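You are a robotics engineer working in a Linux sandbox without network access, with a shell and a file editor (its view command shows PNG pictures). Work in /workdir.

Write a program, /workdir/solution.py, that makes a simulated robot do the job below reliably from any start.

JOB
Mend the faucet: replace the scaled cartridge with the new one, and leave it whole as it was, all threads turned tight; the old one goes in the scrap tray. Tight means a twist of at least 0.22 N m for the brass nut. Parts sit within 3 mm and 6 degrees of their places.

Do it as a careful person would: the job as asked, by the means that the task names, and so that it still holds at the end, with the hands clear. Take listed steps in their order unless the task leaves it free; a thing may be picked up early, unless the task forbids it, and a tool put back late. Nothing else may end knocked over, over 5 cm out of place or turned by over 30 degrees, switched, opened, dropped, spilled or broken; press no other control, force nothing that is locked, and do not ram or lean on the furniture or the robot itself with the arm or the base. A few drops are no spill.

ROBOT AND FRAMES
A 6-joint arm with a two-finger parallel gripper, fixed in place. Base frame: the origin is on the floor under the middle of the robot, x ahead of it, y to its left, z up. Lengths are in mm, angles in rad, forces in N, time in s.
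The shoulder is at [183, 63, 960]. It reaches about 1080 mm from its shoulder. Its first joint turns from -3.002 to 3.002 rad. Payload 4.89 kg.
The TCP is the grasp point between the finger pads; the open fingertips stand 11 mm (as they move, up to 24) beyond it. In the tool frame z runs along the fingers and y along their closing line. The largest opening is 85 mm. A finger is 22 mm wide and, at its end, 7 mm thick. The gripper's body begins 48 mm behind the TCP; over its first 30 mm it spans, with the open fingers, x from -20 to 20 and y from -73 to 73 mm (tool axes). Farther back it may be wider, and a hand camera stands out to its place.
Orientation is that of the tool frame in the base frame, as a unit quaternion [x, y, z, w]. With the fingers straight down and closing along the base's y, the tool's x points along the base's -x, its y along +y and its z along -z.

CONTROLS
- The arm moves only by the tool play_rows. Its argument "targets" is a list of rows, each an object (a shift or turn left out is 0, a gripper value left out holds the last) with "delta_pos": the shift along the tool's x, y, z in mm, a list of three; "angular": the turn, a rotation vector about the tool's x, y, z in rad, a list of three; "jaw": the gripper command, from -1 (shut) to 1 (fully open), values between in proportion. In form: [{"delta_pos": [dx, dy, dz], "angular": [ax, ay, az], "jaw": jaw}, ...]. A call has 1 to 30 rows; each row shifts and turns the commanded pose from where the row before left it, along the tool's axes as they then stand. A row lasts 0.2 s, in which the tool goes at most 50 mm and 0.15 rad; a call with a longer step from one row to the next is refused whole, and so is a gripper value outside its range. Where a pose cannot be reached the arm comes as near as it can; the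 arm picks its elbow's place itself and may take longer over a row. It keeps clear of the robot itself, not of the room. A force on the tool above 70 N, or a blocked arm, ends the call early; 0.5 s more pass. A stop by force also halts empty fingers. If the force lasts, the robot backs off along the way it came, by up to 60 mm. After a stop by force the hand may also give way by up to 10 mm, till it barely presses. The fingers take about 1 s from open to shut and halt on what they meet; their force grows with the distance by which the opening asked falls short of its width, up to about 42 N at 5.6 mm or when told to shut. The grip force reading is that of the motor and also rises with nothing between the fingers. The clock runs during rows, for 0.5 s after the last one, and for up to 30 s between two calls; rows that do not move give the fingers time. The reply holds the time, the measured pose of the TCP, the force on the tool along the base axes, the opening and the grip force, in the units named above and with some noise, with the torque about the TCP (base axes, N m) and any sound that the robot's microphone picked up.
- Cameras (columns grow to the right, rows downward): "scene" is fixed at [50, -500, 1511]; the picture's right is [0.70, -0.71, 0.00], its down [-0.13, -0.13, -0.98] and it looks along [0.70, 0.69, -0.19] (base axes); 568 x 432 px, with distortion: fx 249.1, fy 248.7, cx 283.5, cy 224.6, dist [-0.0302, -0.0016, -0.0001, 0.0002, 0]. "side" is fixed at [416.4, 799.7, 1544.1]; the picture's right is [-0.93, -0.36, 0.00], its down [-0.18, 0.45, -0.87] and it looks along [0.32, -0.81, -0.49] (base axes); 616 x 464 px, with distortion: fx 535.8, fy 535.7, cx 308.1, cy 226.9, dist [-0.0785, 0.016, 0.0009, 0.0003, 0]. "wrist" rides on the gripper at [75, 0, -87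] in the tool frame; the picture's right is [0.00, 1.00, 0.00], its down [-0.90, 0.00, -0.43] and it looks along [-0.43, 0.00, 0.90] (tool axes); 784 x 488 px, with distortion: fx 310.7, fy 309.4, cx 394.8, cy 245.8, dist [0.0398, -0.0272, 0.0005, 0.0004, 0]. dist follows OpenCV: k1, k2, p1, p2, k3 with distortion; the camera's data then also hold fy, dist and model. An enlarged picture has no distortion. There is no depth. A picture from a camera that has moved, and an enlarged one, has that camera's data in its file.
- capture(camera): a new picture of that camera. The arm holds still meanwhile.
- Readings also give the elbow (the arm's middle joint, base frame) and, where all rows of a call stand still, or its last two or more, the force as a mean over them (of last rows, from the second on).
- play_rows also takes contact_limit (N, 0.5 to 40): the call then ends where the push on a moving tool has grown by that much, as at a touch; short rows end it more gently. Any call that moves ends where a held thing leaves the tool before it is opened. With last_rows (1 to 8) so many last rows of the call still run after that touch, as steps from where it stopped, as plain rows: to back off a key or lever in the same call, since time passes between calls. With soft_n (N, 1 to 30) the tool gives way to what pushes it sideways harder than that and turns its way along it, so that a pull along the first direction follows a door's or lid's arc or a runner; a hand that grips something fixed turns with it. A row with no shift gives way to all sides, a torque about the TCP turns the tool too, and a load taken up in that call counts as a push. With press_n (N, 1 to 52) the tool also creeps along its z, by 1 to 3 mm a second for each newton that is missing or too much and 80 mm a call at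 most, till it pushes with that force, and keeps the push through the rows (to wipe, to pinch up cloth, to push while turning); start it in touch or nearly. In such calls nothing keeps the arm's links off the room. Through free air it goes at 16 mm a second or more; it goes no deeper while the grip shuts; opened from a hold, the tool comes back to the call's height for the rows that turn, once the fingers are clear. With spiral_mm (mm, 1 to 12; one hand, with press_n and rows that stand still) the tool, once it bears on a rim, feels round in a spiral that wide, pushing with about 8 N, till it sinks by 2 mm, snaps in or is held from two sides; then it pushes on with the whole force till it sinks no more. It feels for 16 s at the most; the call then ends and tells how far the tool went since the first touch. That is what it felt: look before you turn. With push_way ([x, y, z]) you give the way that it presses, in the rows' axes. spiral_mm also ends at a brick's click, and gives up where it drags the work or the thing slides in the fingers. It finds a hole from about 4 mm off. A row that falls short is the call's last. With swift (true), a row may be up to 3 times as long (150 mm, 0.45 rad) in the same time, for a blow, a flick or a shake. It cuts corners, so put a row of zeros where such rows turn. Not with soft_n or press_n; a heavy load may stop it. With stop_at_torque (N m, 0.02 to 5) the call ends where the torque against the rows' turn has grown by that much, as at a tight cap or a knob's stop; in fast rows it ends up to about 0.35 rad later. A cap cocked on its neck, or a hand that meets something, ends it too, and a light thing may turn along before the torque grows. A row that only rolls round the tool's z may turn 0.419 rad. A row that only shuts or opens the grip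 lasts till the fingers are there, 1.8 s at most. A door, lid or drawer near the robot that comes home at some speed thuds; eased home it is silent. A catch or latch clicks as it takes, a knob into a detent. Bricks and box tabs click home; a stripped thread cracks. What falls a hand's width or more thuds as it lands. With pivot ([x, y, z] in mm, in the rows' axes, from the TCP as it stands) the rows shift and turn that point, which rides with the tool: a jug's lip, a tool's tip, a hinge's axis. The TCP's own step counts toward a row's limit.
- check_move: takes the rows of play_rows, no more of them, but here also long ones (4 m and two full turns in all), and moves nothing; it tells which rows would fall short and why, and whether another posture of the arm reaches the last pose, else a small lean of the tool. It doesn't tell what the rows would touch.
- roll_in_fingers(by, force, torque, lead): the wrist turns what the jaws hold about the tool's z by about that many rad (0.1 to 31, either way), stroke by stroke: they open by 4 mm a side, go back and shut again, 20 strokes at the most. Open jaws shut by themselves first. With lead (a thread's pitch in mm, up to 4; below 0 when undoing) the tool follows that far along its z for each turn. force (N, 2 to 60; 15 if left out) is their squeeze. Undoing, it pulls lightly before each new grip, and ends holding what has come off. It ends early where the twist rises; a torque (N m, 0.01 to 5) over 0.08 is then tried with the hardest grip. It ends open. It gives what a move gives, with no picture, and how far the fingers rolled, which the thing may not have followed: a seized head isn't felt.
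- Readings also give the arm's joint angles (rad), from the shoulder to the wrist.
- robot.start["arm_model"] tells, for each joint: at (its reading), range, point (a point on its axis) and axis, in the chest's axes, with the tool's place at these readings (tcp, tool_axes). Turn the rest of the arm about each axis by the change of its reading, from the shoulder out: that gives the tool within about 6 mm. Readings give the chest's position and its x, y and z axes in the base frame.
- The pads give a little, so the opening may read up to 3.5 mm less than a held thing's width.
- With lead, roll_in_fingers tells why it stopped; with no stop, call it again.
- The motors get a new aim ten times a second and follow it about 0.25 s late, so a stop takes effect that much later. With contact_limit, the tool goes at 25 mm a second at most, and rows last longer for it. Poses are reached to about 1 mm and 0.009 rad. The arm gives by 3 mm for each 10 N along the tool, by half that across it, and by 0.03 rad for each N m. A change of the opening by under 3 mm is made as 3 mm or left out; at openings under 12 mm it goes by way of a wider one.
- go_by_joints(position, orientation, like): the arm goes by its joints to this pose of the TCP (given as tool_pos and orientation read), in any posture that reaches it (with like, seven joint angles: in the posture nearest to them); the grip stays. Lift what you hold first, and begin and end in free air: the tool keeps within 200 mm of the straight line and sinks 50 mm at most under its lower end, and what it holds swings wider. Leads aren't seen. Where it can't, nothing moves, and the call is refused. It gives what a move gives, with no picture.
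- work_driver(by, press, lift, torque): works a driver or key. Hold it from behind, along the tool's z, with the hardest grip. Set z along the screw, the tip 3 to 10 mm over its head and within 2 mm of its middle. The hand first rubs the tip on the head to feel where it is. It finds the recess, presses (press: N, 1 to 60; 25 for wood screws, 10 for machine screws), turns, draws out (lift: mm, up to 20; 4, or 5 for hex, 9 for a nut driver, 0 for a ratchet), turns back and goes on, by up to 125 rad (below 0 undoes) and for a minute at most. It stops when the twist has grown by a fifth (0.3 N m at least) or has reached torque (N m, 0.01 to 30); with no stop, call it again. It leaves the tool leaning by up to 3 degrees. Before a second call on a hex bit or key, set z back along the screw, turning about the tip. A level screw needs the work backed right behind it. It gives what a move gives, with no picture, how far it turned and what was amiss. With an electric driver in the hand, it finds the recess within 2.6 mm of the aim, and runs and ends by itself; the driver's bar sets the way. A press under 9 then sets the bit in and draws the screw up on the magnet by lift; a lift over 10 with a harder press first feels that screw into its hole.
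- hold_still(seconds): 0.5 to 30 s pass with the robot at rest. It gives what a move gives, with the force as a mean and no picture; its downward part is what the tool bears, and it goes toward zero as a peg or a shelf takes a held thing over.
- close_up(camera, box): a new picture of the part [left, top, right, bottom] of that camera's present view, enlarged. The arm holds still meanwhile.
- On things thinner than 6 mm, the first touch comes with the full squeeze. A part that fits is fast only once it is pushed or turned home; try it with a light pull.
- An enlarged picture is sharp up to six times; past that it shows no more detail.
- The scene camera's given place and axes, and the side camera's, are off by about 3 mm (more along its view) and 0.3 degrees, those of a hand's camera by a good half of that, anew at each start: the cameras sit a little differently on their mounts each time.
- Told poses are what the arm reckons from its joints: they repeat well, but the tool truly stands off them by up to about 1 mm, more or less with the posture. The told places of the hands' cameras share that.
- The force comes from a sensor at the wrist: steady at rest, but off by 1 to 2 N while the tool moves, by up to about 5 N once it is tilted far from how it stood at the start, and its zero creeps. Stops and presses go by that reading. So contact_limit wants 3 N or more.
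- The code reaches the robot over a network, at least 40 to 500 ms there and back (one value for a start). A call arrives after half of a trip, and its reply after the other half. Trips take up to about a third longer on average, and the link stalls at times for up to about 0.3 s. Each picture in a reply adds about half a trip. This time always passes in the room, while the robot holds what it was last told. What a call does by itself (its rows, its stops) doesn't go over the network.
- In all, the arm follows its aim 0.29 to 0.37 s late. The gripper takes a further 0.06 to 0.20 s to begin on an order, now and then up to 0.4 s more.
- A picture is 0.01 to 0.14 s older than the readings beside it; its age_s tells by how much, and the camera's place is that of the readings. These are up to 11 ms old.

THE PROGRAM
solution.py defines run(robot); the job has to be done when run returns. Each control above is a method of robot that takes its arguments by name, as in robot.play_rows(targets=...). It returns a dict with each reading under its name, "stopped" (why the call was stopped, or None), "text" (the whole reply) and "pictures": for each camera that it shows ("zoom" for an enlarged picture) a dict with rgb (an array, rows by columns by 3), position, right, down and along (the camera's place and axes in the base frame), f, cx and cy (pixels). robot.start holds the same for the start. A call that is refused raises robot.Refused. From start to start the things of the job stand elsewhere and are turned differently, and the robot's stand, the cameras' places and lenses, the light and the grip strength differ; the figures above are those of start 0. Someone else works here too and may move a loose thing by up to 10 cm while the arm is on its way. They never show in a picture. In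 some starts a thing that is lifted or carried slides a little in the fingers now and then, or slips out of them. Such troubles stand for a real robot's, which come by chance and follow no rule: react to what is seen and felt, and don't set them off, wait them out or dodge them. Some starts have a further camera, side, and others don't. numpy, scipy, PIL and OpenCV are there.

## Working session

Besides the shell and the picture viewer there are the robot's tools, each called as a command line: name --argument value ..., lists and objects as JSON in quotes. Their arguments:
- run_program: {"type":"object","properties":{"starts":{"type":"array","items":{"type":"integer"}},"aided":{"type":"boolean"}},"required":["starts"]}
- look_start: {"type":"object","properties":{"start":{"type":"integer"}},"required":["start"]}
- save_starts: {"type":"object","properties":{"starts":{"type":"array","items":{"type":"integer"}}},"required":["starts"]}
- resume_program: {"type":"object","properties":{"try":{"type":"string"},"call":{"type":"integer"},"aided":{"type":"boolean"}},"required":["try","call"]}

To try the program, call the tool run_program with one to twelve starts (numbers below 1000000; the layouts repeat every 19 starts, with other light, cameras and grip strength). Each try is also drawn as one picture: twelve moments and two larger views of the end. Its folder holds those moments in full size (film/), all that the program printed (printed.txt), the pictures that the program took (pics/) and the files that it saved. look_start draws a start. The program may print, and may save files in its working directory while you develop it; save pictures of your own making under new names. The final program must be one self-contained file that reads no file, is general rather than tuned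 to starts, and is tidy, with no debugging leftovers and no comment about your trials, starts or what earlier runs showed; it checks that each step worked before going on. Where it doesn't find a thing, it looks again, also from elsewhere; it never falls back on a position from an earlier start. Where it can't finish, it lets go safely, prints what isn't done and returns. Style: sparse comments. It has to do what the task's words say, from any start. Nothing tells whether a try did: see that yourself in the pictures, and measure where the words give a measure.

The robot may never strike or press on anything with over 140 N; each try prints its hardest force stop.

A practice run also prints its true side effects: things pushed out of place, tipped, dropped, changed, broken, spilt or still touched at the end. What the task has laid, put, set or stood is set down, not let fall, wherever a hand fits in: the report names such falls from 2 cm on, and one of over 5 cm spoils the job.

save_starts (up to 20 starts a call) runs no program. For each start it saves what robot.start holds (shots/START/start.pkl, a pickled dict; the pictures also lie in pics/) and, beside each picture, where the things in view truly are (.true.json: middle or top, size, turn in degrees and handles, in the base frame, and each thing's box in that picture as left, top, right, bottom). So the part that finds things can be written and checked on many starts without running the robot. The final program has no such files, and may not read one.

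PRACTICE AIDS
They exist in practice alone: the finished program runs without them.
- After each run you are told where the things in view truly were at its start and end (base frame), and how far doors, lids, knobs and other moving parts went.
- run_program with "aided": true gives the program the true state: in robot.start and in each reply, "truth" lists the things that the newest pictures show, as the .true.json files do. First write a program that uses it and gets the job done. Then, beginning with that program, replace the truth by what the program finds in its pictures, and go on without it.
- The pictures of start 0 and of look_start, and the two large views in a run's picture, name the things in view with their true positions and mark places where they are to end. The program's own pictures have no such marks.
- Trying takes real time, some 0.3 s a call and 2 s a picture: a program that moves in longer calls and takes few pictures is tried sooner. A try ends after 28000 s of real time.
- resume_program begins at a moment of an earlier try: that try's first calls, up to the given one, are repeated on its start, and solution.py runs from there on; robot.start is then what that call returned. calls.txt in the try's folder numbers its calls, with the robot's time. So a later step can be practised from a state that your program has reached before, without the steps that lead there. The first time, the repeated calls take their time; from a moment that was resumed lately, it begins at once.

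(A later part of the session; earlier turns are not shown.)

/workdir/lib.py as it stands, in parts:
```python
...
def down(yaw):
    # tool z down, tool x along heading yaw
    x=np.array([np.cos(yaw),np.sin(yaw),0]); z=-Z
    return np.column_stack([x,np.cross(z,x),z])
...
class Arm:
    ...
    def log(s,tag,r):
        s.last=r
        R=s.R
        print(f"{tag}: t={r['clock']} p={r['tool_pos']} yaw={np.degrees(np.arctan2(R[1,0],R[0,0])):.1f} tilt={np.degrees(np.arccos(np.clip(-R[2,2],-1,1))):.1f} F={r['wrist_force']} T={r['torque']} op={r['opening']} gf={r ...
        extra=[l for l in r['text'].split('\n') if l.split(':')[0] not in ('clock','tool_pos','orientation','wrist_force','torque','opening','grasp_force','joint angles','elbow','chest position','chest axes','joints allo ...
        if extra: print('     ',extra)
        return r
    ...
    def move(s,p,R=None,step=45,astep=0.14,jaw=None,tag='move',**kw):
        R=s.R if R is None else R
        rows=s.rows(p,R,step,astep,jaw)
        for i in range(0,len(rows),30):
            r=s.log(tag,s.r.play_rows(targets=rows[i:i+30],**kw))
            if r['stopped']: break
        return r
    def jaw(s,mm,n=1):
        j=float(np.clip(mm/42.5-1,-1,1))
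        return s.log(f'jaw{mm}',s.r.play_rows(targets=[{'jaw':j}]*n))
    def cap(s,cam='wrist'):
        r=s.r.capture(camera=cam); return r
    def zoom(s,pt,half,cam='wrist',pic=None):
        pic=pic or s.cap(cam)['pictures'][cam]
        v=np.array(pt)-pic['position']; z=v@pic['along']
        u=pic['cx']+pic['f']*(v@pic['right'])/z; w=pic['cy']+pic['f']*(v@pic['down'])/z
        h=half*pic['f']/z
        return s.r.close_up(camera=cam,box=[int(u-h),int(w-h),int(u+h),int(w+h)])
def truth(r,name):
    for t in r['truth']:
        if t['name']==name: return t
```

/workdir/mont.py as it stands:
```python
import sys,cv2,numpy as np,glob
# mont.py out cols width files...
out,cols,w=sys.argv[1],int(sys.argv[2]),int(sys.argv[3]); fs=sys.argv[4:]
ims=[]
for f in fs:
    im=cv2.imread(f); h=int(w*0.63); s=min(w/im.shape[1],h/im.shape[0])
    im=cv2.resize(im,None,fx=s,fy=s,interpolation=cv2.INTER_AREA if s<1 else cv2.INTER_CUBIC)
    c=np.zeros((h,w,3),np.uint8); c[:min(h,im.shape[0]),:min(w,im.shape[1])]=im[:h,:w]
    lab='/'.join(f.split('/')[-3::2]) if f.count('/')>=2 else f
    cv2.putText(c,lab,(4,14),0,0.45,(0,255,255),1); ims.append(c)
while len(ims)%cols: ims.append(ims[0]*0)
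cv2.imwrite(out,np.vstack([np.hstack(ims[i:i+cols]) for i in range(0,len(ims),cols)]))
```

```bash
cd /workdir; cat > ov.py <<'EOF'
import json,cv2,numpy as np
def load(f):
    p=json.load(open(f[:-4]+'.json'))
    p={k:(np.array(v,float) if isinstance(v,list) else v) for k,v in p.items()}
    p['rgb']=cv2.imread(f)[:,:,::-1].copy()
    return p
def proj(p,P):
    v=np.asarray(P,float)-p['position']; z=v@p['along']; x=v@p['right']/z; y=v@p['down']/z
    if 'dist' in p:
        k1,k2,p1,p2,k3=p['dist']; r2=x*x+y*y; g=1+r2*(k1+r2*(k2+r2*k3))
        x,y=x*g+2*p1*x*y+p2*(r2+2*x*x),y*g+p1*(r2+2*y*y)+2*p2*x*y
    return np.stack([p['cx']+p['f']*x,p['cy']+p.get('fy',p['f'])*y],-1)
def circ(c,r,z,n=90):
    t=np.linspace(0,2*np.pi,n,endpoint=False)
    return np.stack([c[0]+r*np.cos(t),c[1]+r*np.sin(t),np.full(n,z,float)],1)
def draw(p,c,rings,s=2):
    im=cv2.resize(p['rgb'][:,:,::-1],None,fx=s,fy=s,interpolation=cv2.INTER_CUBIC)
    cols=[(0,255,0),(255,255,0),(255,0,255),(0,0,255),(255,128,0),(0,255,255),(255,255,255)]
    for i,(r,z) in enumerate(rings):
        for u in proj(p,circ(c,r,z)): cv2.circle(im,(int(round((u[0]+.5)*s-.5)),int(round((u[1]+.5)*s-.5))),1,cols[i%7],-1)
    return im
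EOF
python3 -c "
from ov import *
ims=[draw(load(f'runs/009_start0/pics/{n}_zoom.png'),(815,-70),[(20,990),(18,990),(18,974),(27.5,974),(18,958)],1.25) for n in (200,203)]
cv2.imwrite('my/m.png',np.hstack(ims))
"; cat runs/009_start0/pics/200_zoom.json; sed -n 168,182p runs/010_start0/calls.txt
```

```text
{"position": [789.4, -70.4, 1126.5], "right": [0.0052, 1.0, -0.0008], "down": [0.9028, -0.0042, 0.43], "along": [0.43, -0.003, -0.9029], "f": 1002.9, "cx": 388.0, "cy": 523.3, "age_s": 0.048}168 476.2 s play_rows
169 478.1 s play_rows
170 479.5 s play_rows
171 481.2 s play_rows
172 483.2 s play_rows
173 485.4 s play_rows
174 488.2 s play_rows
175 488.5 s capture
176 489.0 s close_up
177 491.8 s play_rows
178 492.1 s capture
179 494.5 s play_rows
180 494.8 s capture
181 496.8 s play_rows
182 497.9 s play_rows
```

View /workdir/my/m.png

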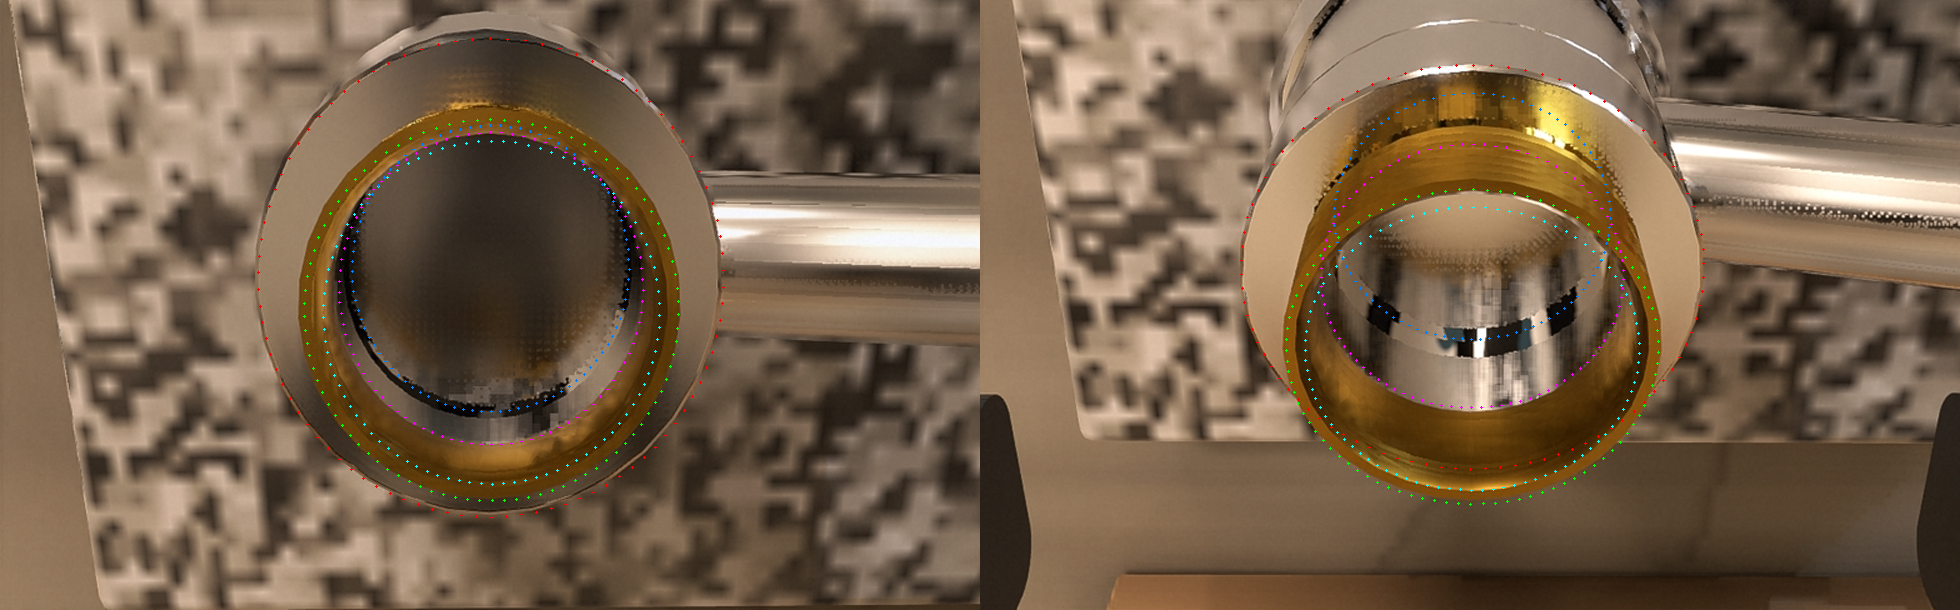

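```bash
cd /workdir; cat > solution.py <<'EOF'
import sys; sys.path.insert(0,'/workdir')
from lib import *
def tr(a,*names):
    r=a.cap()
    for n in names: print('   TRUE',truth(r,n))
def run(robot):
    a=Arm(robot)
    F=np.array([815,-70,0.]); N=np.array([738,-242,0.])
    D=down(np.pi)
    def home(off):
        a.move([*a.p[:2],1058],D,step=10,tag='up')
        a.move(F+[*off,1056],D,step=3,tag='shift')
    for off in [(0,0),(1,0),(-1,0),(0,1),(0,-1)]:
        print('=== plain',off); home(off)
        a.move(a.p+[0,0,-38],step=3,contact_limit=12,tag='ins')
    for off in [(1.5,0),(0,-2)]:
        print('=== soft',off); home(off)
        a.move(a.p+[0,0,-38],step=2,contact_limit=12,soft_n=2,tag='ins')
    for off in [(1.5,0),(0,-3)]:
        print('=== spiral',off); home(off)
        a.log('spiral',robot.play_rows(targets=[{}]*15,press_n=10,spiral_mm=4))
    tr(a,'new cartridge')
EOF
```

```text
(no output)
```

resume_program --try "010_start0" --call 177 --aided true

```text
start 0: the program ran to its end; ended at 559 s after 28 calls; force stops 0; side effects: faucet cartridge is still touched; picture: runs/011_start0/film.png
truly, at the start (base frame, mm): new cartridge middle [738.0, -242.0, 917.0], turned 56.0 degrees; faucet dome middle [815.0, -70.0, 990.0], turned -90.0 degrees; faucet lever middle [815.0, -37.0, 1034.0], turned -90.0 degrees; scaled cartridge middle [815.0, -70.0, 995.0], turned -90.0 degrees; scrap tray top [800.0, 245.0, 884.0], turned 0.0 degrees
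truly, at the end (base frame, mm): new cartridge middle [813.0, -72.0, 1018.0], turned 56.0 degrees; faucet dome middle [860.0, -230.0, 896.0], turned -90.0 degrees; brass nut middle [714.0, -150.0, 892.0], turned 84.0 degrees; faucet lever middle [820.0, -365.0, 898.0], turned -90.0 degrees; scaled cartridge middle [780.0, 245.0, 921.0], turned -90.0 degrees; scrap tray top [800.0, 245.0, 884.0], turned 0.0 degrees; kitchen faucet middle [815.0, -5.0, 942.0], turned -90.0 degrees; toe kick panel middle [1000.0, -20.0, 888.0], turned -90.0 degrees; left batten screw middle [984.0, -250.0, 910.0], slid to 22.0 (shut 0.0, open 22.0); charged battery gauge button middle [1097.0, 45.0, 895.0], slid to -0.0 (shut 0.0, open 2.0); scrap tray middle [800.0, 245.0, 894.0], turned 0.0 degrees; salvaged batten middle [980.0, -360.0, 899.0], turned -92.0 degrees; glue block middle [1010.0, 200.0, 897.0], turned -85.0 degrees; charged battery middle [1158.0, 60.0, 906.0], turned 177.0 degrees; hanging cleat middle [1090.0, -360.0, 899.0], turned -88.0 degrees; glue gun trigger middle [1251.0, -159.0, 1015.0], slid to -0.0 (shut 0.0, open 12.0)
truly, parts that move: charged battery gauge button slides from 0 (shut) to 2 (open) mm: -0 at the start, -0 to -0 on the way, -0 at the end; glue gun trigger slides from 0 (shut) to 12 (open) mm: -0 at the start, -0 to -0 on the way, -0 at the end; right batten screw slides from 0 (shut) to 22 (open) mm: 22 at the start, 22 to 22 on the way, 22 at the end; left batten screw slides from 0 (shut) to 22 (open) mm: 22 at the start, 22 to 22 on the way, 22 at the end
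03, 0.03] op=23.8 gf=41.7 j6=-0.271 stop=stopped in row 12: the force on the tool changed by as much as was asked; the commanded pose now lies on the row's line, as far along as the tool got
      ["stopped in row 12: the force on the tool changed by as much as was asked; the commanded pose now lies on the row's line, as far along as the tool got"]
=== soft (0, -2)
up: t=524.7 p=[816.2, -70.4, 1059.8] yaw=-179.9 tilt=0.2 F=[0.7, 0.3, -0.5] T=[-0.03, 0.11, 0.02] op=23.8 gf=42.2 j6=-0.271 stop=None
shift: t=526.1 p=[815.1, -71.5, 1055.8] yaw=-179.9 tilt=0.4 F=[0.4, 0.0, -0.5] T=[0.0, 0.08, 0.03] op=23.8 gf=41.9 j6=-0.276 stop=None
ins: t=529.0 p=[815.3, -71.3, 1042.0] yaw=-179.9 tilt=0.6 F=[0.0, 0.8, 0.4] T=[0.0, 0.07, 0.04] op=23.8 gf=41.3 j6=-0.276 stop=stopped in row 11: the force on the tool changed by as much as was asked; the commanded pose now lies on the row's line, as far along as the tool got
      ["stopped in row 11: the force on the tool changed by as much as was asked; the commanded pose now lies on the row's line, as far along as the tool got"]
=== spiral (1.5, 0)
up: t=530.4 p=[815.3, -71.3, 1058.3] yaw=-179.9 tilt=0.2 F=[0.3, -0.2, -0.4] T=[0.03, 0.03, 0.01] op=23.8 gf=42.3 j6=-0.274 stop=None
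shift: t=531.5 p=[816.6, -70.1, 1055.9] yaw=-179.9 tilt=0.2 F=[0.3, 0.4, 0.1] T=[-0.05, 0.03, 0.01] op=23.8 gf=41.5 j6=-0.271 stop=None
spiral: t=549.5 p=[814.4, -69.2, 1037.5] yaw=-177.9 tilt=0.5 F=[-4.5, -6.1, 7.4] T=[-0.32, 0.38, 0.01] op=23.8 gf=41.9 j6=-0.304 stop=None
      ['mean force: [-0.1, -0.83, 7.05]', 'the tool went since the first touch: [-1.6, 1.0, -10.0]']
=== spiral (0, -3)
up: t=551.1 p=[815.7, -65.4, 1054.8] yaw=-179.7 tilt=0.6 F=[0.1, 0.3, 0.0] T=[0.01, 0.03, 0.0] op=23.8 gf=41.7 j6=-0.272 stop=None
shift: t=552.6 p=[815.3, -73.5, 1054.9] yaw=-179.7 tilt=0.4 F=[0.6, 0.8, -0.5] T=[-0.11, 0.1, 0.02] op=23.8 gf=41.9 j6=-0.283 stop=None
spiral: t=558.7 p=[813.3, -72.7, 1043.6] yaw=179.9 tilt=1.6 F=[0.3, 0.4, 0.6] T=[0.04, 0.06, 0.04] op=23.8 gf=42.0 j6=-0.281 stop=stopped in row 15: it sank and bears again, or is held from two sides; the commanded pose is now the measured one
      ['mean force: [0.4, 1.64, 6.49]', 'the tool went since the first touch: [-1.9, 0.9, -7.3]', 'stopped in row 15: it sank and bears again, or is held from two sides; the commanded pose is now the measured one']
   TRUE {'name': 'new cartridge', 'centre': [813.0, -72.0, 1018.0], 'size': [35.0, 35.0, 74.0], 'yaw': 56.0, 'tilt': 4, 'foot_top_z': [979.0, 1056.0]}
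```

```bash
cd /workdir; cat > last.sh <<'EOF'
d=$(ls -d runs/* | tail -1); echo $d; grep -v "^      \[.stopped in row[^,]*,[^,]*\]$" $d/printed.txt | sed 's/the force on the tool changed.*/contact/' | cut -c1-${1:-230}; tail -1 $d/calls.txt; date
EOF
bash last.sh
```

```text
runs/011_start0
=== plain (0, 0)
up: t=493.0 p=[814.9, -68.6, 1057.9] yaw=179.7 tilt=0.3 F=[0.5, 0.3, -0.9] T=[-0.03, 0.1, 0.02] op=23.8 gf=42.0 j6=-0.265 stop=None
shift: t=494.2 p=[814.9, -70.0, 1056.3] yaw=-179.7 tilt=0.2 F=[0.1, 0.3, -0.8] T=[-0.04, 0.0, 0.03] op=23.8 gf=41.8 j6=-0.276 stop=None
ins: t=496.7 p=[815.1, -70.2, 1041.9] yaw=-179.7 tilt=0.3 F=[0.5, 0.6, 0.4] T=[-0.07, 0.19, 0.02] op=23.8 gf=41.9 j6=-0.276 stop=stopped in row 9: contact
=== plain (1, 0)
up: t=498.1 p=[815.1, -70.9, 1059.0] yaw=179.8 tilt=0.5 F=[0.4, 0.3, -0.1] T=[-0.03, 0.08, 0.01] op=23.8 gf=42.0 j6=-0.267 stop=None
shift: t=499.4 p=[816.0, -69.6, 1055.2] yaw=-179.7 tilt=0.2 F=[0.4, 0.7, -0.2] T=[-0.09, 0.07, 0.03] op=23.8 gf=41.4 j6=-0.272 stop=None
ins: t=502.0 p=[815.7, -69.6, 1040.7] yaw=-179.7 tilt=0.4 F=[1.1, 0.2, -2.3] T=[-0.08, 0.11, -0.02] op=23.8 gf=42.2 j6=-0.272 stop=stopped in row 9: contact
=== plain (-1, 0)
up: t=503.3 p=[816.1, -69.9, 1059.7] yaw=179.8 tilt=0.1 F=[0.4, 0.2, -0.6] T=[-0.03, 0.05, 0.02] op=23.8 gf=42.1 j6=-0.265 stop=None
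shift: t=504.7 p=[814.5, -69.8, 1055.7] yaw=179.8 tilt=0.2 F=[0.5, 0.7, -0.8] T=[-0.09, 0.08, 0.03] op=23.8 gf=41.8 j6=-0.265 stop=None
ins: t=507.2 p=[814.6, -69.6, 1042.0] yaw=179.8 tilt=0.1 F=[1.1, 0.3, -0.8] T=[-0.07, 0.04, 0.05] op=23.8 gf=41.8 j6=-0.265 stop=stopped in row 8: contact
=== plain (0, 1)
up: t=508.6 p=[813.9, -69.7, 1058.2] yaw=-179.9 tilt=0.3 F=[0.0, 0.7, -1.0] T=[-0.09, 0.0, 0.01] op=23.8 gf=41.7 j6=-0.274 stop=None
shift: t=509.7 p=[814.7, -69.1, 1055.7] yaw=-179.9 tilt=0.3 F=[-0.2, 0.5, -0.5] T=[-0.06, -0.02, 0.03] op=23.8 gf=41.7 j6=-0.272 stop=None
ins: t=512.3 p=[815.6, -69.9, 1040.3] yaw=-179.9 tilt=0.1 F=[1.5, -0.1, -3.9] T=[-0.07, 0.01, 0.06] op=23.8 gf=41.6 j6=-0.272 stop=stopped in row 9: contact
=== plain (0, -1)
up: t=513.7 p=[815.2, -69.3, 1059.9] yaw=-179.9 tilt=0.0 F=[0.5, 0.3, -1.0] T=[-0.04, 0.07, 0.02] op=23.8 gf=41.9 j6=-0.272 stop=None
shift: t=515.0 p=[815.1, -70.9, 1055.3] yaw=-179.9 tilt=0.0 F=[0.5, -0.2, -1.1] T=[0.02, 0.08, 0.04] op=23.8 gf=41.8 j6=-0.272 stop=None
ins: t=517.5 p=[815.4, -70.7, 1041.1] yaw=-179.9 tilt=0.1 F=[1.8, -0.6, -2.2] T=[-0.02, 0.16, 0.04] op=23.8 gf=41.6 j6=-0.274 stop=stopped in row 9: contact
=== soft (1.5, 0)
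up: t=518.9 p=[815.4, -70.6, 1059.4] yaw=179.7 tilt=0.1 F=[0.5, 0.3, -0.3] T=[-0.03, 0.1, 0.0] op=23.8 gf=41.7 j6=-0.265 stop=None
shift: t=520.3 p=[816.1, -70.0, 1055.6] yaw=-179.9 tilt=0.0 F=[0.5, 0.3, -0.2] T=[-0.05, 0.08, 0.03] op=23.8 gf=42.5 j6=-0.272 stop=None
ins: t=523.4 p=[816.1, -70.4, 1040.9] yaw=-179.9 tilt=0.3 F=[0.8, 0.3, -2.2] T=[-0.12, -0.03, 0.03] op=23.8 gf=41.7 j6=-0.271 stop=stopped in row 12: contact
=== soft (0, -2)
up: t=524.7 p=[816.2, -70.4, 1059.8] yaw=-179.9 tilt=0.2 F=[0.7, 0.3, -0.5] T=[-0.03, 0.11, 0.02] op=23.8 gf=42.2 j6=-0.271 stop=None
shift: t=526.1 p=[815.1, -71.5, 1055.8] yaw=-179.9 tilt=0.4 F=[0.4, 0.0, -0.5] T=[0.0, 0.08, 0.03] op=23.8 gf=41.9 j6=-0.276 stop=None
ins: t=529.0 p=[815.3, -71.3, 1042.0] yaw=-179.9 tilt=0.6 F=[0.0, 0.8, 0.4] T=[0.0, 0.07, 0.04] op=23.8 gf=41.3 j6=-0.276 stop=stopped in row 11: contact
=== spiral (1.5, 0)
up: t=530.4 p=[815.3, -71.3, 1058.3] yaw=-179.9 tilt=0.2 F=[0.3, -0.2, -0.4] T=[0.03, 0.03, 0.01] op=23.8 gf=42.3 j6=-0.274 stop=None
shift: t=531.5 p=[816.6, -70.1, 1055.9] yaw=-179.9 tilt=0.2 F=[0.3, 0.4, 0.1] T=[-0.05, 0.03, 0.01] op=23.8 gf=41.5 j6=-0.271 stop=None
spiral: t=549.5 p=[814.4, -69.2, 1037.5] yaw=-177.9 tilt=0.5 F=[-4.5, -6.1, 7.4] T=[-0.32, 0.38, 0.01] op=23.8 gf=41.9 j6=-0.304 stop=None
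      ['mean force: [-0.1, -0.83, 7.05]', 'the tool went since the first touch: [-1.6, 1.0, -10.0]']
=== spiral (0, -3)
up: t=551.1 p=[815.7, -65.4, 1054.8] yaw=-179.7 tilt=0.6 F=[0.1, 0.3, 0.0] T=[0.01, 0.03, 0.0] op=23.8 gf=41.7 j6=-0.272 stop=None
shift: t=552.6 p=[815.3, -73.5, 1054.9] yaw=-179.7 tilt=0.4 F=[0.6, 0.8, -0.5] T=[-0.11, 0.1, 0.02] op=23.8 gf=41.9 j6=-0.283 stop=None
spiral: t=558.7 p=[813.3, -72.7, 1043.6] yaw=179.9 tilt=1.6 F=[0.3, 0.4, 0.6] T=[0.04, 0.06, 0.04] op=23.8 gf=42.0 j6=-0.281 stop=stopped in row 15: it sank and bears again, or is held from two sides; the commanded pose is now the
      ['mean force: [0.4, 1.64, 6.49]', 'the tool went since the first touch: [-1.9, 0.9, -7.3]', 'stopped in row 15: it sank and bears again, or is held from two sides; the commanded pose is now the measured one']
   TRUE {'name': 'new cartridge', 'centre': [813.0, -72.0, 1018.0], 'size': [35.0, 35.0, 74.0], 'yaw': 56.0, 'tilt': 4, 'foot_top_z': [979.0, 1056.0]}
205 559.0 s capture
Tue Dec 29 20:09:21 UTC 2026
```

```bash
cd /workdir; cat > solution.py <<'EOF'
import sys; sys.path.insert(0,'/workdir')
from lib import *
def tr(a,*names):
    r=a.cap()
    for n in names: print('   TRUE',truth(r,n))
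def run(robot):
    a=Arm(robot)
    F=np.array([815,-70,0.]); N=np.array([738,-242,0.])
    D=down(np.pi)
    a.move(F+[0,0,1054],D,step=3,tag='shift')
    a.move(F+[0,0,1052],D,step=3,tag='shift')
    for i in range(22):
        r=robot.play_rows(targets=[{'delta_pos':[0,0,1.0]}]*2+[{}]*3)
        print(r['tool_pos'],r['mean force'],r['torque'],r['opening'],r['stopped'],r.get('heard'))
        a.last=r
        if r['mean force'][2]>35: break
    tr(a,'new cartridge')
    a.zoom(a.p,45)
    robot.close_up(camera='side',box=[240,190,340,270])
    for i in range(22):
        r=robot.play_rows(targets=[{'delta_pos':[0,0,-1.0]}]*2+[{}]*3)
        print(r['tool_pos'],r['mean force'],r['torque'],r['opening'],r['stopped'],r.get('heard'))
        if r['tool_pos'][2]>1054: break
EOF
```

```text
(no output)
```

resume_program --try "010_start0" --call 177 --aided true

```text
start 0: the program ran to its end; ended at 583 s after 50 calls; force stops 0; side effects: faucet cartridge is still touched; picture: runs/012_start0/film.png
truly, at the start (base frame, mm): new cartridge middle [738.0, -242.0, 917.0], turned 56.0 degrees; faucet dome middle [815.0, -70.0, 990.0], turned -90.0 degrees; faucet lever middle [815.0, -37.0, 1034.0], turned -90.0 degrees; scaled cartridge middle [815.0, -70.0, 995.0], turned -90.0 degrees; scrap tray top [800.0, 245.0, 884.0], turned 0.0 degrees
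truly, at the end (base frame, mm): new cartridge middle [815.0, -69.0, 1026.0], turned 56.0 degrees; faucet dome middle [860.0, -230.0, 896.0], turned -90.0 degrees; brass nut middle [714.0, -150.0, 892.0], turned 84.0 degrees; faucet lever middle [820.0, -365.0, 898.0], turned -90.0 degrees; scaled cartridge middle [780.0, 245.0, 921.0], turned -90.0 degrees; scrap tray top [800.0, 245.0, 884.0], turned 0.0 degrees; kitchen faucet middle [815.0, -5.0, 942.0], turned -90.0 degrees; toe kick panel middle [1000.0, -20.0, 888.0], turned -90.0 degrees; left batten screw middle [984.0, -250.0, 910.0], slid to 22.0 (shut 0.0, open 22.0); charged battery gauge button middle [1097.0, 45.0, 895.0], slid to -0.0 (shut 0.0, open 2.0); scrap tray middle [800.0, 245.0, 894.0], turned 0.0 degrees; glue block middle [1010.0, 200.0, 897.0], turned -85.0 degrees; salvaged batten middle [980.0, -360.0, 899.0], turned -92.0 degrees; charged battery middle [1158.0, 60.0, 906.0], turned 177.0 degrees; hanging cleat middle [1090.0, -360.0, 899.0], turned -88.0 degrees; glue gun trigger middle [1251.0, -159.0, 1015.0], slid to -0.0 (shut 0.0, open 12.0)
truly, parts that move: left batten screw slides from 0 (shut) to 22 (open) mm: 22 at the start, 22 to 22 on the way, 22 at the end; charged battery gauge button slides from 0 (shut) to 2 (open) mm: -0 at the start, -0 to -0 on the way, -0 at the end; middle cleat screw slides from 0 (shut) to 22 (open) mm: 0 at the start, 0 to 0 on the way, 0 at the end; glue gun trigger slides from 0 (shut) to 12 (open) mm: -0 at the start, -0 to -0 on the way, -0 at the end; right batten screw slides from 0 (shut) to 22 (open) mm: 22 at the start, 22 to 22 on the way, 22 at the end
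15.4, -69.8, 1028.3] [0.0, -0.11, 12.19] [0.04, 0.11, 0.02] 23.8 None None
[815.3, -69.5, 1026.4] [0.92, -0.88, 11.81] [0.01, 0.03, 0.03] 23.8 None None
[815.4, -69.5, 1024.8] [0.01, -0.54, 11.64] [0.08, 0.11, 0.04] 23.8 None None
[815.5, -69.8, 1022.2] [0.03, 0.33, 11.31] [-0.02, 0.13, 0.03] 23.8 None None
[815.6, -69.9, 1021.4] [0.04, 0.53, 13.7] [-0.05, 0.18, 0.05] 23.8 None None
[815.6, -69.9, 1021.4] [2.29, -1.12, 16.79] [0.0, 0.19, 0.1] 23.8 None None
[815.6, -69.9, 1021.4] [1.94, -1.08, 20.5] [-0.01, 0.22, 0.02] 23.8 None None
[815.6, -69.9, 1021.4] [1.46, -0.98, 24.15] [-0.03, 0.19, 0.03] 23.8 None None
   TRUE {'name': 'new cartridge', 'centre': [815.0, -70.0, 995.0], 'size': [35.0, 35.0, 74.0], 'yaw': 56.0, 'tilt': 0, 'foot_top_z': [958.0, 1032.0]}
[815.6, -69.9, 1021.3] [1.5, -1.05, 22.22] [0.01, 0.17, 0.01] 23.8 None None
[815.6, -69.9, 1021.3] [1.68, -1.15, 18.49] [0.08, 0.12, 0.04] 23.8 None None
[815.6, -69.9, 1021.3] [1.92, -1.27, 14.75] [-0.11, 0.14, 0.05] 23.8 None None
[815.6, -69.9, 1021.3] [2.26, -1.37, 11.05] [-0.03, -0.06, 0.01] 23.8 None None
[815.7, -69.9, 1021.3] [2.57, -1.44, 7.36] [-0.04, 0.03, 0.09] 23.8 None None
[815.7, -69.9, 1021.3] [2.89, -1.46, 3.69] [-0.05, 0.08, 0.04] 23.8 None None
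[815.7, -69.9, 1021.3] [3.17, -1.49, 0.01] [-0.06, 0.03, 0.04] 23.8 None None
[815.7, -69.9, 1021.3] [3.47, -1.58, -3.74] [-0.18, -0.03, 0.07] 23.8 None None
[815.8, -69.9, 1021.4] [0.01, 0.09, -10.92] [-0.12, 0.11, 0.04] 23.8 None None
[815.4, -69.5, 1023.4] [0.58, -0.99, -12.34] [-0.21, 0.0, 0.02] 23.8 None None
[815.7, -69.6, 1025.7] [-0.02, -0.04, -12.28] [-0.08, 0.13, 0.01] 23.8 None None
[815.3, -70.0, 1028.1] [0.98, 1.38, -12.18] [0.02, 0.02, -0.01] 23.8 None None
[815.3, -69.7, 1030.0] [0.01, -0.03, -12.23] [0.0, 0.11, -0.03] 23.8 None None
[815.4, -69.7, 1032.3] [-0.01, 0.04, -12.26] [-0.01, 0.07, -0.01] 23.8 None None
[815.5, -69.5, 1034.5] [-0.05, 0.16, -11.73] [-0.03, 0.16, -0.01] 23.8 None None
[815.6, -69.6, 1035.7] [0.29, 0.09, -12.16] [0.0, 0.22, 0.01] 23.8 None None
[815.2, -69.6, 1038.2] [0.38, 0.04, -11.89] [0.05, 0.18, -0.01] 23.8 None None
[815.3, -69.9, 1040.2] [0.04, 0.33, -11.99] [-0.01, 0.17, 0.0] 23.8 None None
[815.7, -69.8, 1042.1] [-0.09, 0.37, -12.08] [-0.07, 0.15, 0.0] 23.8 None None
[815.3, -69.6, 1045.5] [-0.03, -0.06, -6.87] [-0.11, 0.07, -0.01] 23.8 None None
[815.7, -70.0, 1047.0] [0.1, 0.48, -8.43] [-0.1, 0.14, 0.0] 23.8 None None
[815.1, -69.4, 1051.9] [0.44, 0.17, -0.96] [0.0, 0.06, 0.0] 23.8 None None
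```

```bash
cd /workdir; bash last.sh | head -30; d=$(ls -d runs/* | tail -1); python3 mont.py my/m.png 2 784 $(ls $d/pics/*zoom.png | tail -2)
```

```text
runs/012_start0
shift: t=493.2 p=[814.6, -70.5, 1054.2] yaw=179.7 tilt=0.4 F=[0.3, 0.0, -0.6] T=[0.01, 0.06, 0.03] op=23.8 gf=42.0 j6=-0.267 stop=None
shift: t=494.4 p=[815.4, -69.8, 1051.7] yaw=-179.7 tilt=0.4 F=[0.4, 0.4, -0.3] T=[-0.05, 0.04, 0.03] op=23.8 gf=41.8 j6=-0.272 stop=None
[815.5, -69.7, 1049.7] [0.63, 0.57, -0.45] [-0.08, 0.09, 0.03] 23.8 None None
[815.6, -69.6, 1047.8] [0.33, 0.28, -0.17] [-0.06, 0.08, 0.04] 23.8 None None
[815.6, -69.6, 1047.8] [0.25, 0.26, 3.77] [-0.01, 0.04, 0.04] 23.8 None None
[815.5, -69.6, 1047.7] [0.09, 0.3, 7.29] [0.01, 0.04, 0.05] 23.8 None None
[815.5, -69.7, 1045.6] [0.67, 0.28, 7.7] [-0.02, 0.06, 0.0] 23.8 None None
[815.0, -69.7, 1043.3] [0.83, 0.34, 7.84] [-0.01, 0.12, 0.03] 23.8 None None
[815.3, -69.5, 1042.6] [0.63, 0.51, 8.19] [-0.01, 0.12, 0.04] 23.8 None None
[815.3, -69.5, 1042.6] [0.17, 0.64, 11.67] [-0.02, 0.15, 0.04] 23.8 None None
[815.2, -69.7, 1040.2] [0.09, 0.33, 11.64] [0.03, 0.16, 0.03] 23.8 None None
[815.3, -69.7, 1038.5] [0.5, -0.07, 11.77] [0.06, 0.16, 0.02] 23.8 None None
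[815.5, -69.8, 1035.9] [0.86, -0.13, 10.79] [-0.05, 0.15, 0.02] 23.8 None None
[815.3, -69.8, 1034.1] [0.96, -0.23, 11.74] [-0.01, 0.14, 0.02] 23.8 None None
[815.3, -69.7, 1032.2] [0.72, 0.0, 12.06] [0.03, 0.17, 0.02] 23.8 None None
[815.5, -69.7, 1030.1] [0.13, -0.14, 12.32] [0.02, 0.12, 0.05] 23.8 None None
[815.4, -69.8, 1028.3] [0.0, -0.11, 12.19] [0.04, 0.11, 0.02] 23.8 None None
[815.3, -69.5, 1026.4] [0.92, -0.88, 11.81] [0.01, 0.03, 0.03] 23.8 None None
[815.4, -69.5, 1024.8] [0.01, -0.54, 11.64] [0.08, 0.11, 0.04] 23.8 None None
[815.5, -69.8, 1022.2] [0.03, 0.33, 11.31] [-0.02, 0.13, 0.03] 23.8 None None
[815.6, -69.9, 1021.4] [0.04, 0.53, 13.7] [-0.05, 0.18, 0.05] 23.8 None None
[815.6, -69.9, 1021.4] [2.29, -1.12, 16.79] [0.0, 0.19, 0.1] 23.8 None None
[815.6, -69.9, 1021.4] [1.94, -1.08, 20.5] [-0.01, 0.22, 0.02] 23.8 None None
[815.6, -69.9, 1021.4] [1.46, -0.98, 24.15] [-0.03, 0.19, 0.03] 23.8 None None
   TRUE {'name': 'new cartridge', 'centre': [815.0, -70.0, 995.0], 'size': [35.0, 35.0, 74.0], 'yaw': 56.0, 'tilt': 0, 'foot_top_z': [958.0, 1032.0]}
[815.6, -69.9, 1021.3] [1.5, -1.05, 22.22] [0.01, 0.17, 0.01] 23.8 None None
[815.6, -69.9, 1021.3] [1.68, -1.15, 18.49] [0.08, 0.12, 0.04] 23.8 None None
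[815.6, -69.9, 1021.3] [1.92, -1.27, 14.75] [-0.11, 0.14, 0.05] 23.8 None None
[815.6, -69.9, 1021.3] [2.26, -1.37, 11.05] [-0.03, -0.06, 0.01] 23.8 None None
```

```bash
cd /workdir; sed -n 195,215p runs/012_start0/calls.txt | tr '\n' ';'; cat > solution.py <<'EOF'
import sys; sys.path.insert(0,'/workdir')
from lib import *
def tr(a,*names):
    r=a.cap()
    for n in names: print('   TRUE',truth(r,n))
def run(robot):
    a=Arm(robot)
    F=np.array([815,-70,0.]); N=np.array([738,-242,0.])
    D=down(np.pi)
    a.log('relax',robot.play_rows(targets=[{'delta_pos':[0,0,-3]}]*4))
    a.jaw(60)
    a.move(F+[0,0,1060],D,step=15,jaw=1)
    a.zoom(F+[0,0,990],45)
    tr(a,'new cartridge')
    P=np.array([714,-150,0.])
    D=down(np.radians(84+15+90))
    a.move(P+[0,0,1060],D)
    a.move(P+[0,0,950],D)
    a.move(P+[0,0,906],D,step=15)
    a.jaw(0)
    a.move(P+[0,0,1065],D,step=25)
    a.move(F+[0,0,1065],down(np.radians(315)))
    a.move(F+[0,0,1060],step=3)
    tr(a,'brass nut')
    a.move(F+[0,0,1000],step=3,contact_limit=6)
    tr(a,'brass nut')
    for i in range(3):
        r=robot.play_rows(targets=[{'delta_pos':[0,0,1.0]}]*1+[{}]*3)
        print(r['tool_pos'],r['mean force'],r['torque'],r['opening'],r['stopped'],r.get('heard'))
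    for i in range(18):
        r=robot.play_rows(targets=[{'delta_pos':[0,0,0.03],'angular':[0,0,0.1]}]*3+[{}]*2)
        print(r['tool_pos'],r['joint angles'][-1],r['mean force'],r['torque'],r['opening'],r['stopped'],r.get('heard'))
        if i%3==2: tr(a,'brass nut')
EOF
```

```text
195 525.7 s play_rows;196 527.7 s play_rows;197 529.7 s play_rows;198 531.6 s play_rows;199 533.6 s play_rows;200 535.5 s play_rows;201 537.5 s play_rows;202 537.8 s capture;203 538.2 s capture;204 538.7 s close_up;205 539.2 s close_up;206 541.3 s play_rows;207 543.2 s play_rows;208 545.2 s play_rows;209 547.2 s play_rows;210 549.1 s play_rows;211 551.1 s play_rows;212 553.0 s play_rows;213 555.0 s play_rows;214 557.0 s play_rows;215 558.9 s play_rows;
```

resume_program --try "012_start0" --call 201 --aided true

```text
start 0: the program ran to its end; ended at 609 s after 43 calls; force stops 0; side effects: faucet nut is still touched; picture: runs/013_start0/film.png
truly, at the start (base frame, mm): new cartridge middle [738.0, -242.0, 917.0], turned 56.0 degrees; faucet dome middle [815.0, -70.0, 990.0], turned -90.0 degrees; faucet lever middle [815.0, -37.0, 1034.0], turned -90.0 degrees; scaled cartridge middle [815.0, -70.0, 995.0], turned -90.0 degrees; scrap tray top [800.0, 245.0, 884.0], turned 0.0 degrees
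truly, at the end (base frame, mm): new cartridge middle [815.0, -70.0, 995.0], turned 56.0 degrees; faucet dome middle [860.0, -230.0, 896.0], turned -90.0 degrees; brass nut middle [815.0, -70.0, 992.0], turned -100.0 degrees; faucet lever middle [820.0, -365.0, 898.0], turned -90.0 degrees; scaled cartridge middle [780.0, 245.0, 921.0], turned -90.0 degrees; scrap tray top [800.0, 245.0, 884.0], turned 0.0 degrees; kitchen faucet middle [815.0, -5.0, 942.0], turned -90.0 degrees; toe kick panel middle [1000.0, -20.0, 888.0], turned -90.0 degrees; charged battery gauge button middle [1097.0, 45.0, 895.0], slid to -0.0 (shut 0.0, open 2.0); scrap tray middle [800.0, 245.0, 894.0], turned 0.0 degrees; glue block middle [1010.0, 200.0, 897.0], turned -85.0 degrees; salvaged batten middle [980.0, -360.0, 899.0], turned -92.0 degrees; charged battery middle [1158.0, 60.0, 906.0], turned 177.0 degrees; hanging cleat middle [1090.0, -360.0, 899.0], turned -88.0 degrees; glue gun trigger middle [1251.0, -159.0, 1015.0], slid to -0.0 (shut 0.0, open 12.0); glue gun switch middle [1253.0, -157.0, 959.0], turned to -25.0 degrees (shut -25.0, open 25.0)
truly, parts that move: left batten screw slides from 0 (shut) to 22 (open) mm: 22 at the start, 22 to 22 on the way, 22 at the end; charged battery gauge button slides from 0 (shut) to 2 (open) mm: -0 at the start, -0 to -0 on the way, -0 at the end; middle cleat screw slides from 0 (shut) to 22 (open) mm: 0 at the start, 0 to 0 on the way, 0 at the end; glue gun trigger slides from 0 (shut) to 12 (open) mm: -0 at the start, -0 to -0 on the way, -0 at the end; right batten screw slides from 0 (shut) to 22 (open) mm: 22 at the start, 22 to 22 on the way, 22 at the end; glue gun switch turns from -25 (shut) to 25 (open) degrees: -25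 at the start, -25 to -25 on the way, -25 at the end; left cleat screw slides from 0 (shut) to 22 (open) mm: 0 at the start, 0 to 0 on the way, 0 at the end
26] [-0.09, 0.26, 0.08] 46.5 None None
[815.1, -70.5, 1007.6] [3.53, -0.84, 5.42] [-0.09, 0.32, 0.05] 46.5 None None
[815.0, -70.6, 1007.5] -2.332 [3.61, -1.63, 5.82] [-0.22, 0.62, 0.06] 46.5 None None
[815.0, -70.6, 1007.4] -2.026 [0.72, -2.37, 5.84] [-0.13, 0.38, 0.05] 46.5 None None
[815.0, -70.6, 1007.3] -1.731 [-2.7, -1.16, 6.14] [-0.04, 0.09, 0.05] 46.5 None None
   TRUE {'name': 'brass nut', 'centre': [815.0, -70.0, 993.0], 'size': [48.0, 48.0, 23.0], 'yaw': 159.0, 'tilt': 0, 'foot_top_z': [981.0, 1005.0]}
[815.0, -70.6, 1007.2] -1.433 [-2.62, -1.23, 4.2] [0.01, 0.16, 0.06] 46.5 None None
[815.0, -70.6, 1007.1] -1.133 [-2.83, -1.68, 4.04] [0.03, 0.12, 0.05] 46.5 None None
[815.2, -70.5, 1006.9] -0.829 [-2.69, -1.41, 3.92] [-0.05, 0.16, 0.06] 46.5 None None
   TRUE {'name': 'brass nut', 'centre': [815.0, -70.0, 993.0], 'size': [48.0, 48.0, 23.0], 'yaw': 107.0, 'tilt': 0, 'foot_top_z': [981.0, 1004.0]}
[815.2, -70.5, 1006.8] -0.529 [-3.14, -1.52, 3.94] [-0.04, 0.09, 0.06] 46.5 None None
[815.2, -70.4, 1006.7] -0.234 [-2.62, -1.5, 4.21] [-0.05, 0.17, 0.06] 46.5 None None
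[815.2, -70.5, 1006.6] 0.066 [-0.65, -0.5, 4.01] [0.01, 0.14, 0.06] 46.5 None None
   TRUE {'name': 'brass nut', 'centre': [815.0, -70.0, 993.0], 'size': [48.0, 48.0, 23.0], 'yaw': 55.0, 'tilt': 0, 'foot_top_z': [981.0, 1004.0]}
[815.2, -70.4, 1006.5] 0.367 [-2.54, -1.59, 3.44] [0.22, -0.21, 0.05] 46.5 None None
[815.2, -70.4, 1006.4] 0.667 [-0.37, -0.21, 3.6] [-0.08, 0.12, 0.07] 46.5 None None
[815.1, -70.5, 1006.4] 0.97 [-0.58, -0.76, 3.79] [0.02, 0.06, 0.03] 46.5 None None
   TRUE {'name': 'brass nut', 'centre': [815.0, -70.0, 992.0], 'size': [48.0, 48.0, 23.0], 'yaw': 4.0, 'tilt': 0, 'foot_top_z': [981.0, 1004.0]}
[815.1, -70.5, 1006.3] 1.269 [0.15, -0.13, 4.3] [0.0, 0.09, 0.05] 46.5 None None
[815.1, -70.5, 1006.2] 1.571 [0.3, 0.22, 2.55] [-0.09, 0.02, 0.05] 46.5 None None
[815.1, -70.4, 1006.1] 1.866 [0.73, -0.2, 2.83] [0.04, 0.02, 0.07] 46.5 None None
   TRUE {'name': 'brass nut', 'centre': [815.0, -70.0, 992.0], 'size': [48.0, 48.0, 23.0], 'yaw': -48.0, 'tilt': 0, 'foot_top_z': [980.0, 1004.0]}
[815.1, -70.5, 1006.0] 2.169 [0.2, 0.9, 2.43] [-0.56, -0.3, 0.03] 46.5 None None
[815.1, -70.5, 1005.9] 2.468 [0.52, 0.47, 2.65] [-0.1, 0.07, 0.06] 46.5 None None
[815.0, -70.6, 1005.8] 2.773 [0.7, 0.0, 2.82] [0.0, 0.07, 0.06] 46.5 None None
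   TRUE {'name': 'brass nut', 'centre': [815.0, -70.0, 992.0], 'size': [48.0, 48.0, 23.0], 'yaw': -100.0, 'tilt': 0, 'foot_top_z': [980.0, 1003.0]}
```

```bash
cd /workdir; bash last.sh | head -24
```

```text
runs/013_start0
relax: t=539.2 p=[815.5, -69.6, 1021.3] yaw=-179.8 tilt=0.4 F=[2.7, -1.4, 3.5] T=[-0.12, -0.06, 0.06] op=23.8 gf=42.1 j6=-0.274 stop=None
jaw60: t=541.4 p=[815.5, -69.6, 1021.4] yaw=-179.8 tilt=0.4 F=[0.7, 0.6, -0.2] T=[-0.08, 0.12, 0.04] op=60.4 gf=0.0 j6=-0.274 stop=None
      ['mean force: [0.67, 0.36, 0.01]']
move: t=543.0 p=[814.6, -70.0, 1058.7] yaw=179.8 tilt=0.6 F=[0.5, -0.4, -0.2] T=[0.05, 0.1, -0.01] op=85.1 gf=0.1 j6=-0.267 stop=None
   TRUE {'name': 'new cartridge', 'centre': [815.0, -70.0, 995.0], 'size': [35.0, 35.0, 74.0], 'yaw': 56.0, 'tilt': 0, 'foot_top_z': [958.0, 1032.0]}
move: t=545.9 p=[714.3, -150.9, 1059.5] yaw=-170.8 tilt=0.3 F=[0.2, 0.7, 0.1] T=[-0.1, 0.06, 0.02] op=85.1 gf=0.2 j6=-0.59 stop=None
move: t=547.5 p=[713.7, -149.6, 950.1] yaw=-170.7 tilt=0.1 F=[1.2, 0.7, 0.0] T=[-0.1, 0.16, 0.03] op=85.1 gf=0.0 j6=-0.588 stop=None
move: t=549.0 p=[714.1, -150.2, 905.8] yaw=-171.2 tilt=0.0 F=[0.4, 0.2, -0.2] T=[-0.01, 0.07, 0.02] op=85.1 gf=0.1 j6=-0.579 stop=None
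jaw0: t=551.7 p=[714.0, -150.2, 905.8] yaw=-171.2 tilt=0.0 F=[0.1, 0.0, 0.2] T=[0.01, 0.03, 0.03] op=46.5 gf=40.6 j6=-0.579 stop=None
      ['mean force: [0.08, 0.12, 0.11]']
move: t=554.0 p=[714.2, -150.5, 1065.1] yaw=-171.2 tilt=0.0 F=[0.0, 0.4, -1.4] T=[-0.04, 0.03, 0.01] op=46.5 gf=40.7 j6=-0.579 stop=None
move: t=558.2 p=[815.1, -69.7, 1064.8] yaw=-45.0 tilt=0.1 F=[0.6, 0.1, -0.9] T=[-0.02, 0.06, 0.01] op=46.5 gf=40.7 j6=-2.625 stop=None
move: t=559.6 p=[814.9, -69.8, 1059.4] yaw=-45.0 tilt=0.2 F=[0.2, 0.3, -0.6] T=[-0.04, 0.05, 0.02] op=46.5 gf=40.9 j6=-2.623 stop=None
   TRUE {'name': 'brass nut', 'centre': [815.0, -70.0, 1045.0], 'size': [48.0, 48.0, 23.0], 'yaw': -150.0, 'tilt': 0, 'foot_top_z': [1034.0, 1057.0]}
move: t=564.7 p=[815.1, -70.6, 1007.6] yaw=-45.0 tilt=0.1 F=[0.7, 0.2, 0.3] T=[-0.05, 0.1, 0.04] op=46.5 gf=40.7 j6=-2.625 stop=stopped in row 19: contact
   TRUE {'name': 'brass nut', 'centre': [815.0, -70.0, 993.0], 'size': [48.0, 48.0, 23.0], 'yaw': -150.0, 'tilt': 0, 'foot_top_z': [982.0, 1005.0]}
[815.1, -70.6, 1007.6] [3.25, -1.21, 1.51] [-0.09, 0.17, 0.05] 46.5 None None
[815.1, -70.6, 1007.6] [3.42, -1.19, 3.26] [-0.09, 0.26, 0.08] 46.5 None None
[815.1, -70.5, 1007.6] [3.53, -0.84, 5.42] [-0.09, 0.32, 0.05] 46.5 None None
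[815.0, -70.6, 1007.5] -2.332 [3.61, -1.63, 5.82] [-0.22, 0.62, 0.06] 46.5 None None
[815.0, -70.6, 1007.4] -2.026 [0.72, -2.37, 5.84] [-0.13, 0.38, 0.05] 46.5 None None
[815.0, -70.6, 1007.3] -1.731 [-2.7, -1.16, 6.14] [-0.04, 0.09, 0.05] 46.5 None None
   TRUE {'name': 'brass nut', 'centre': [815.0, -70.0, 993.0], 'size': [48.0, 48.0, 23.0], 'yaw': 159.0, 'tilt': 0, 'foot_top_z': [981.0, 1005.0]}
```

```bash
cd /workdir; cat > solution.py <<'EOF'
import sys; sys.path.insert(0,'/workdir')
from lib import *
def tr(a,*names):
    r=a.cap()
    for n in names: print('   TRUE',truth(r,n))
def run(robot):
    a=Arm(robot)
    F=np.array([815,-70,0.])
    S=np.radians(300)
    for k in range(2):
        a.jaw(58)
        a.log('back',robot.play_rows(targets=[{'angular':[0,0,-S/13]}]*13))
        a.jaw(0)
        a.log('turn',robot.play_rows(targets=[{'angular':[0,0,S/18],'delta_pos':[0,0,0]}]*18,stop_at_torque=0.3))
        tr(a,'brass nut')
    a.jaw(58)
    a.log('back',robot.play_rows(targets=[{'angular':[0,0,-S/13]}]*13))
    a.jaw(0)
    for i in range(40):
        r=robot.play_rows(targets=[{'angular':[0,0,0.05]}]*2+[{}]*2)
        print(r['tool_pos'],r['joint angles'][-1],r['mean force'],r['torque'],r['opening'],r['stopped'],r.get('heard'))
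        if r['torque'][2]>0.45: break
    tr(a,'brass nut')
EOF
```

```text
(no output)
```

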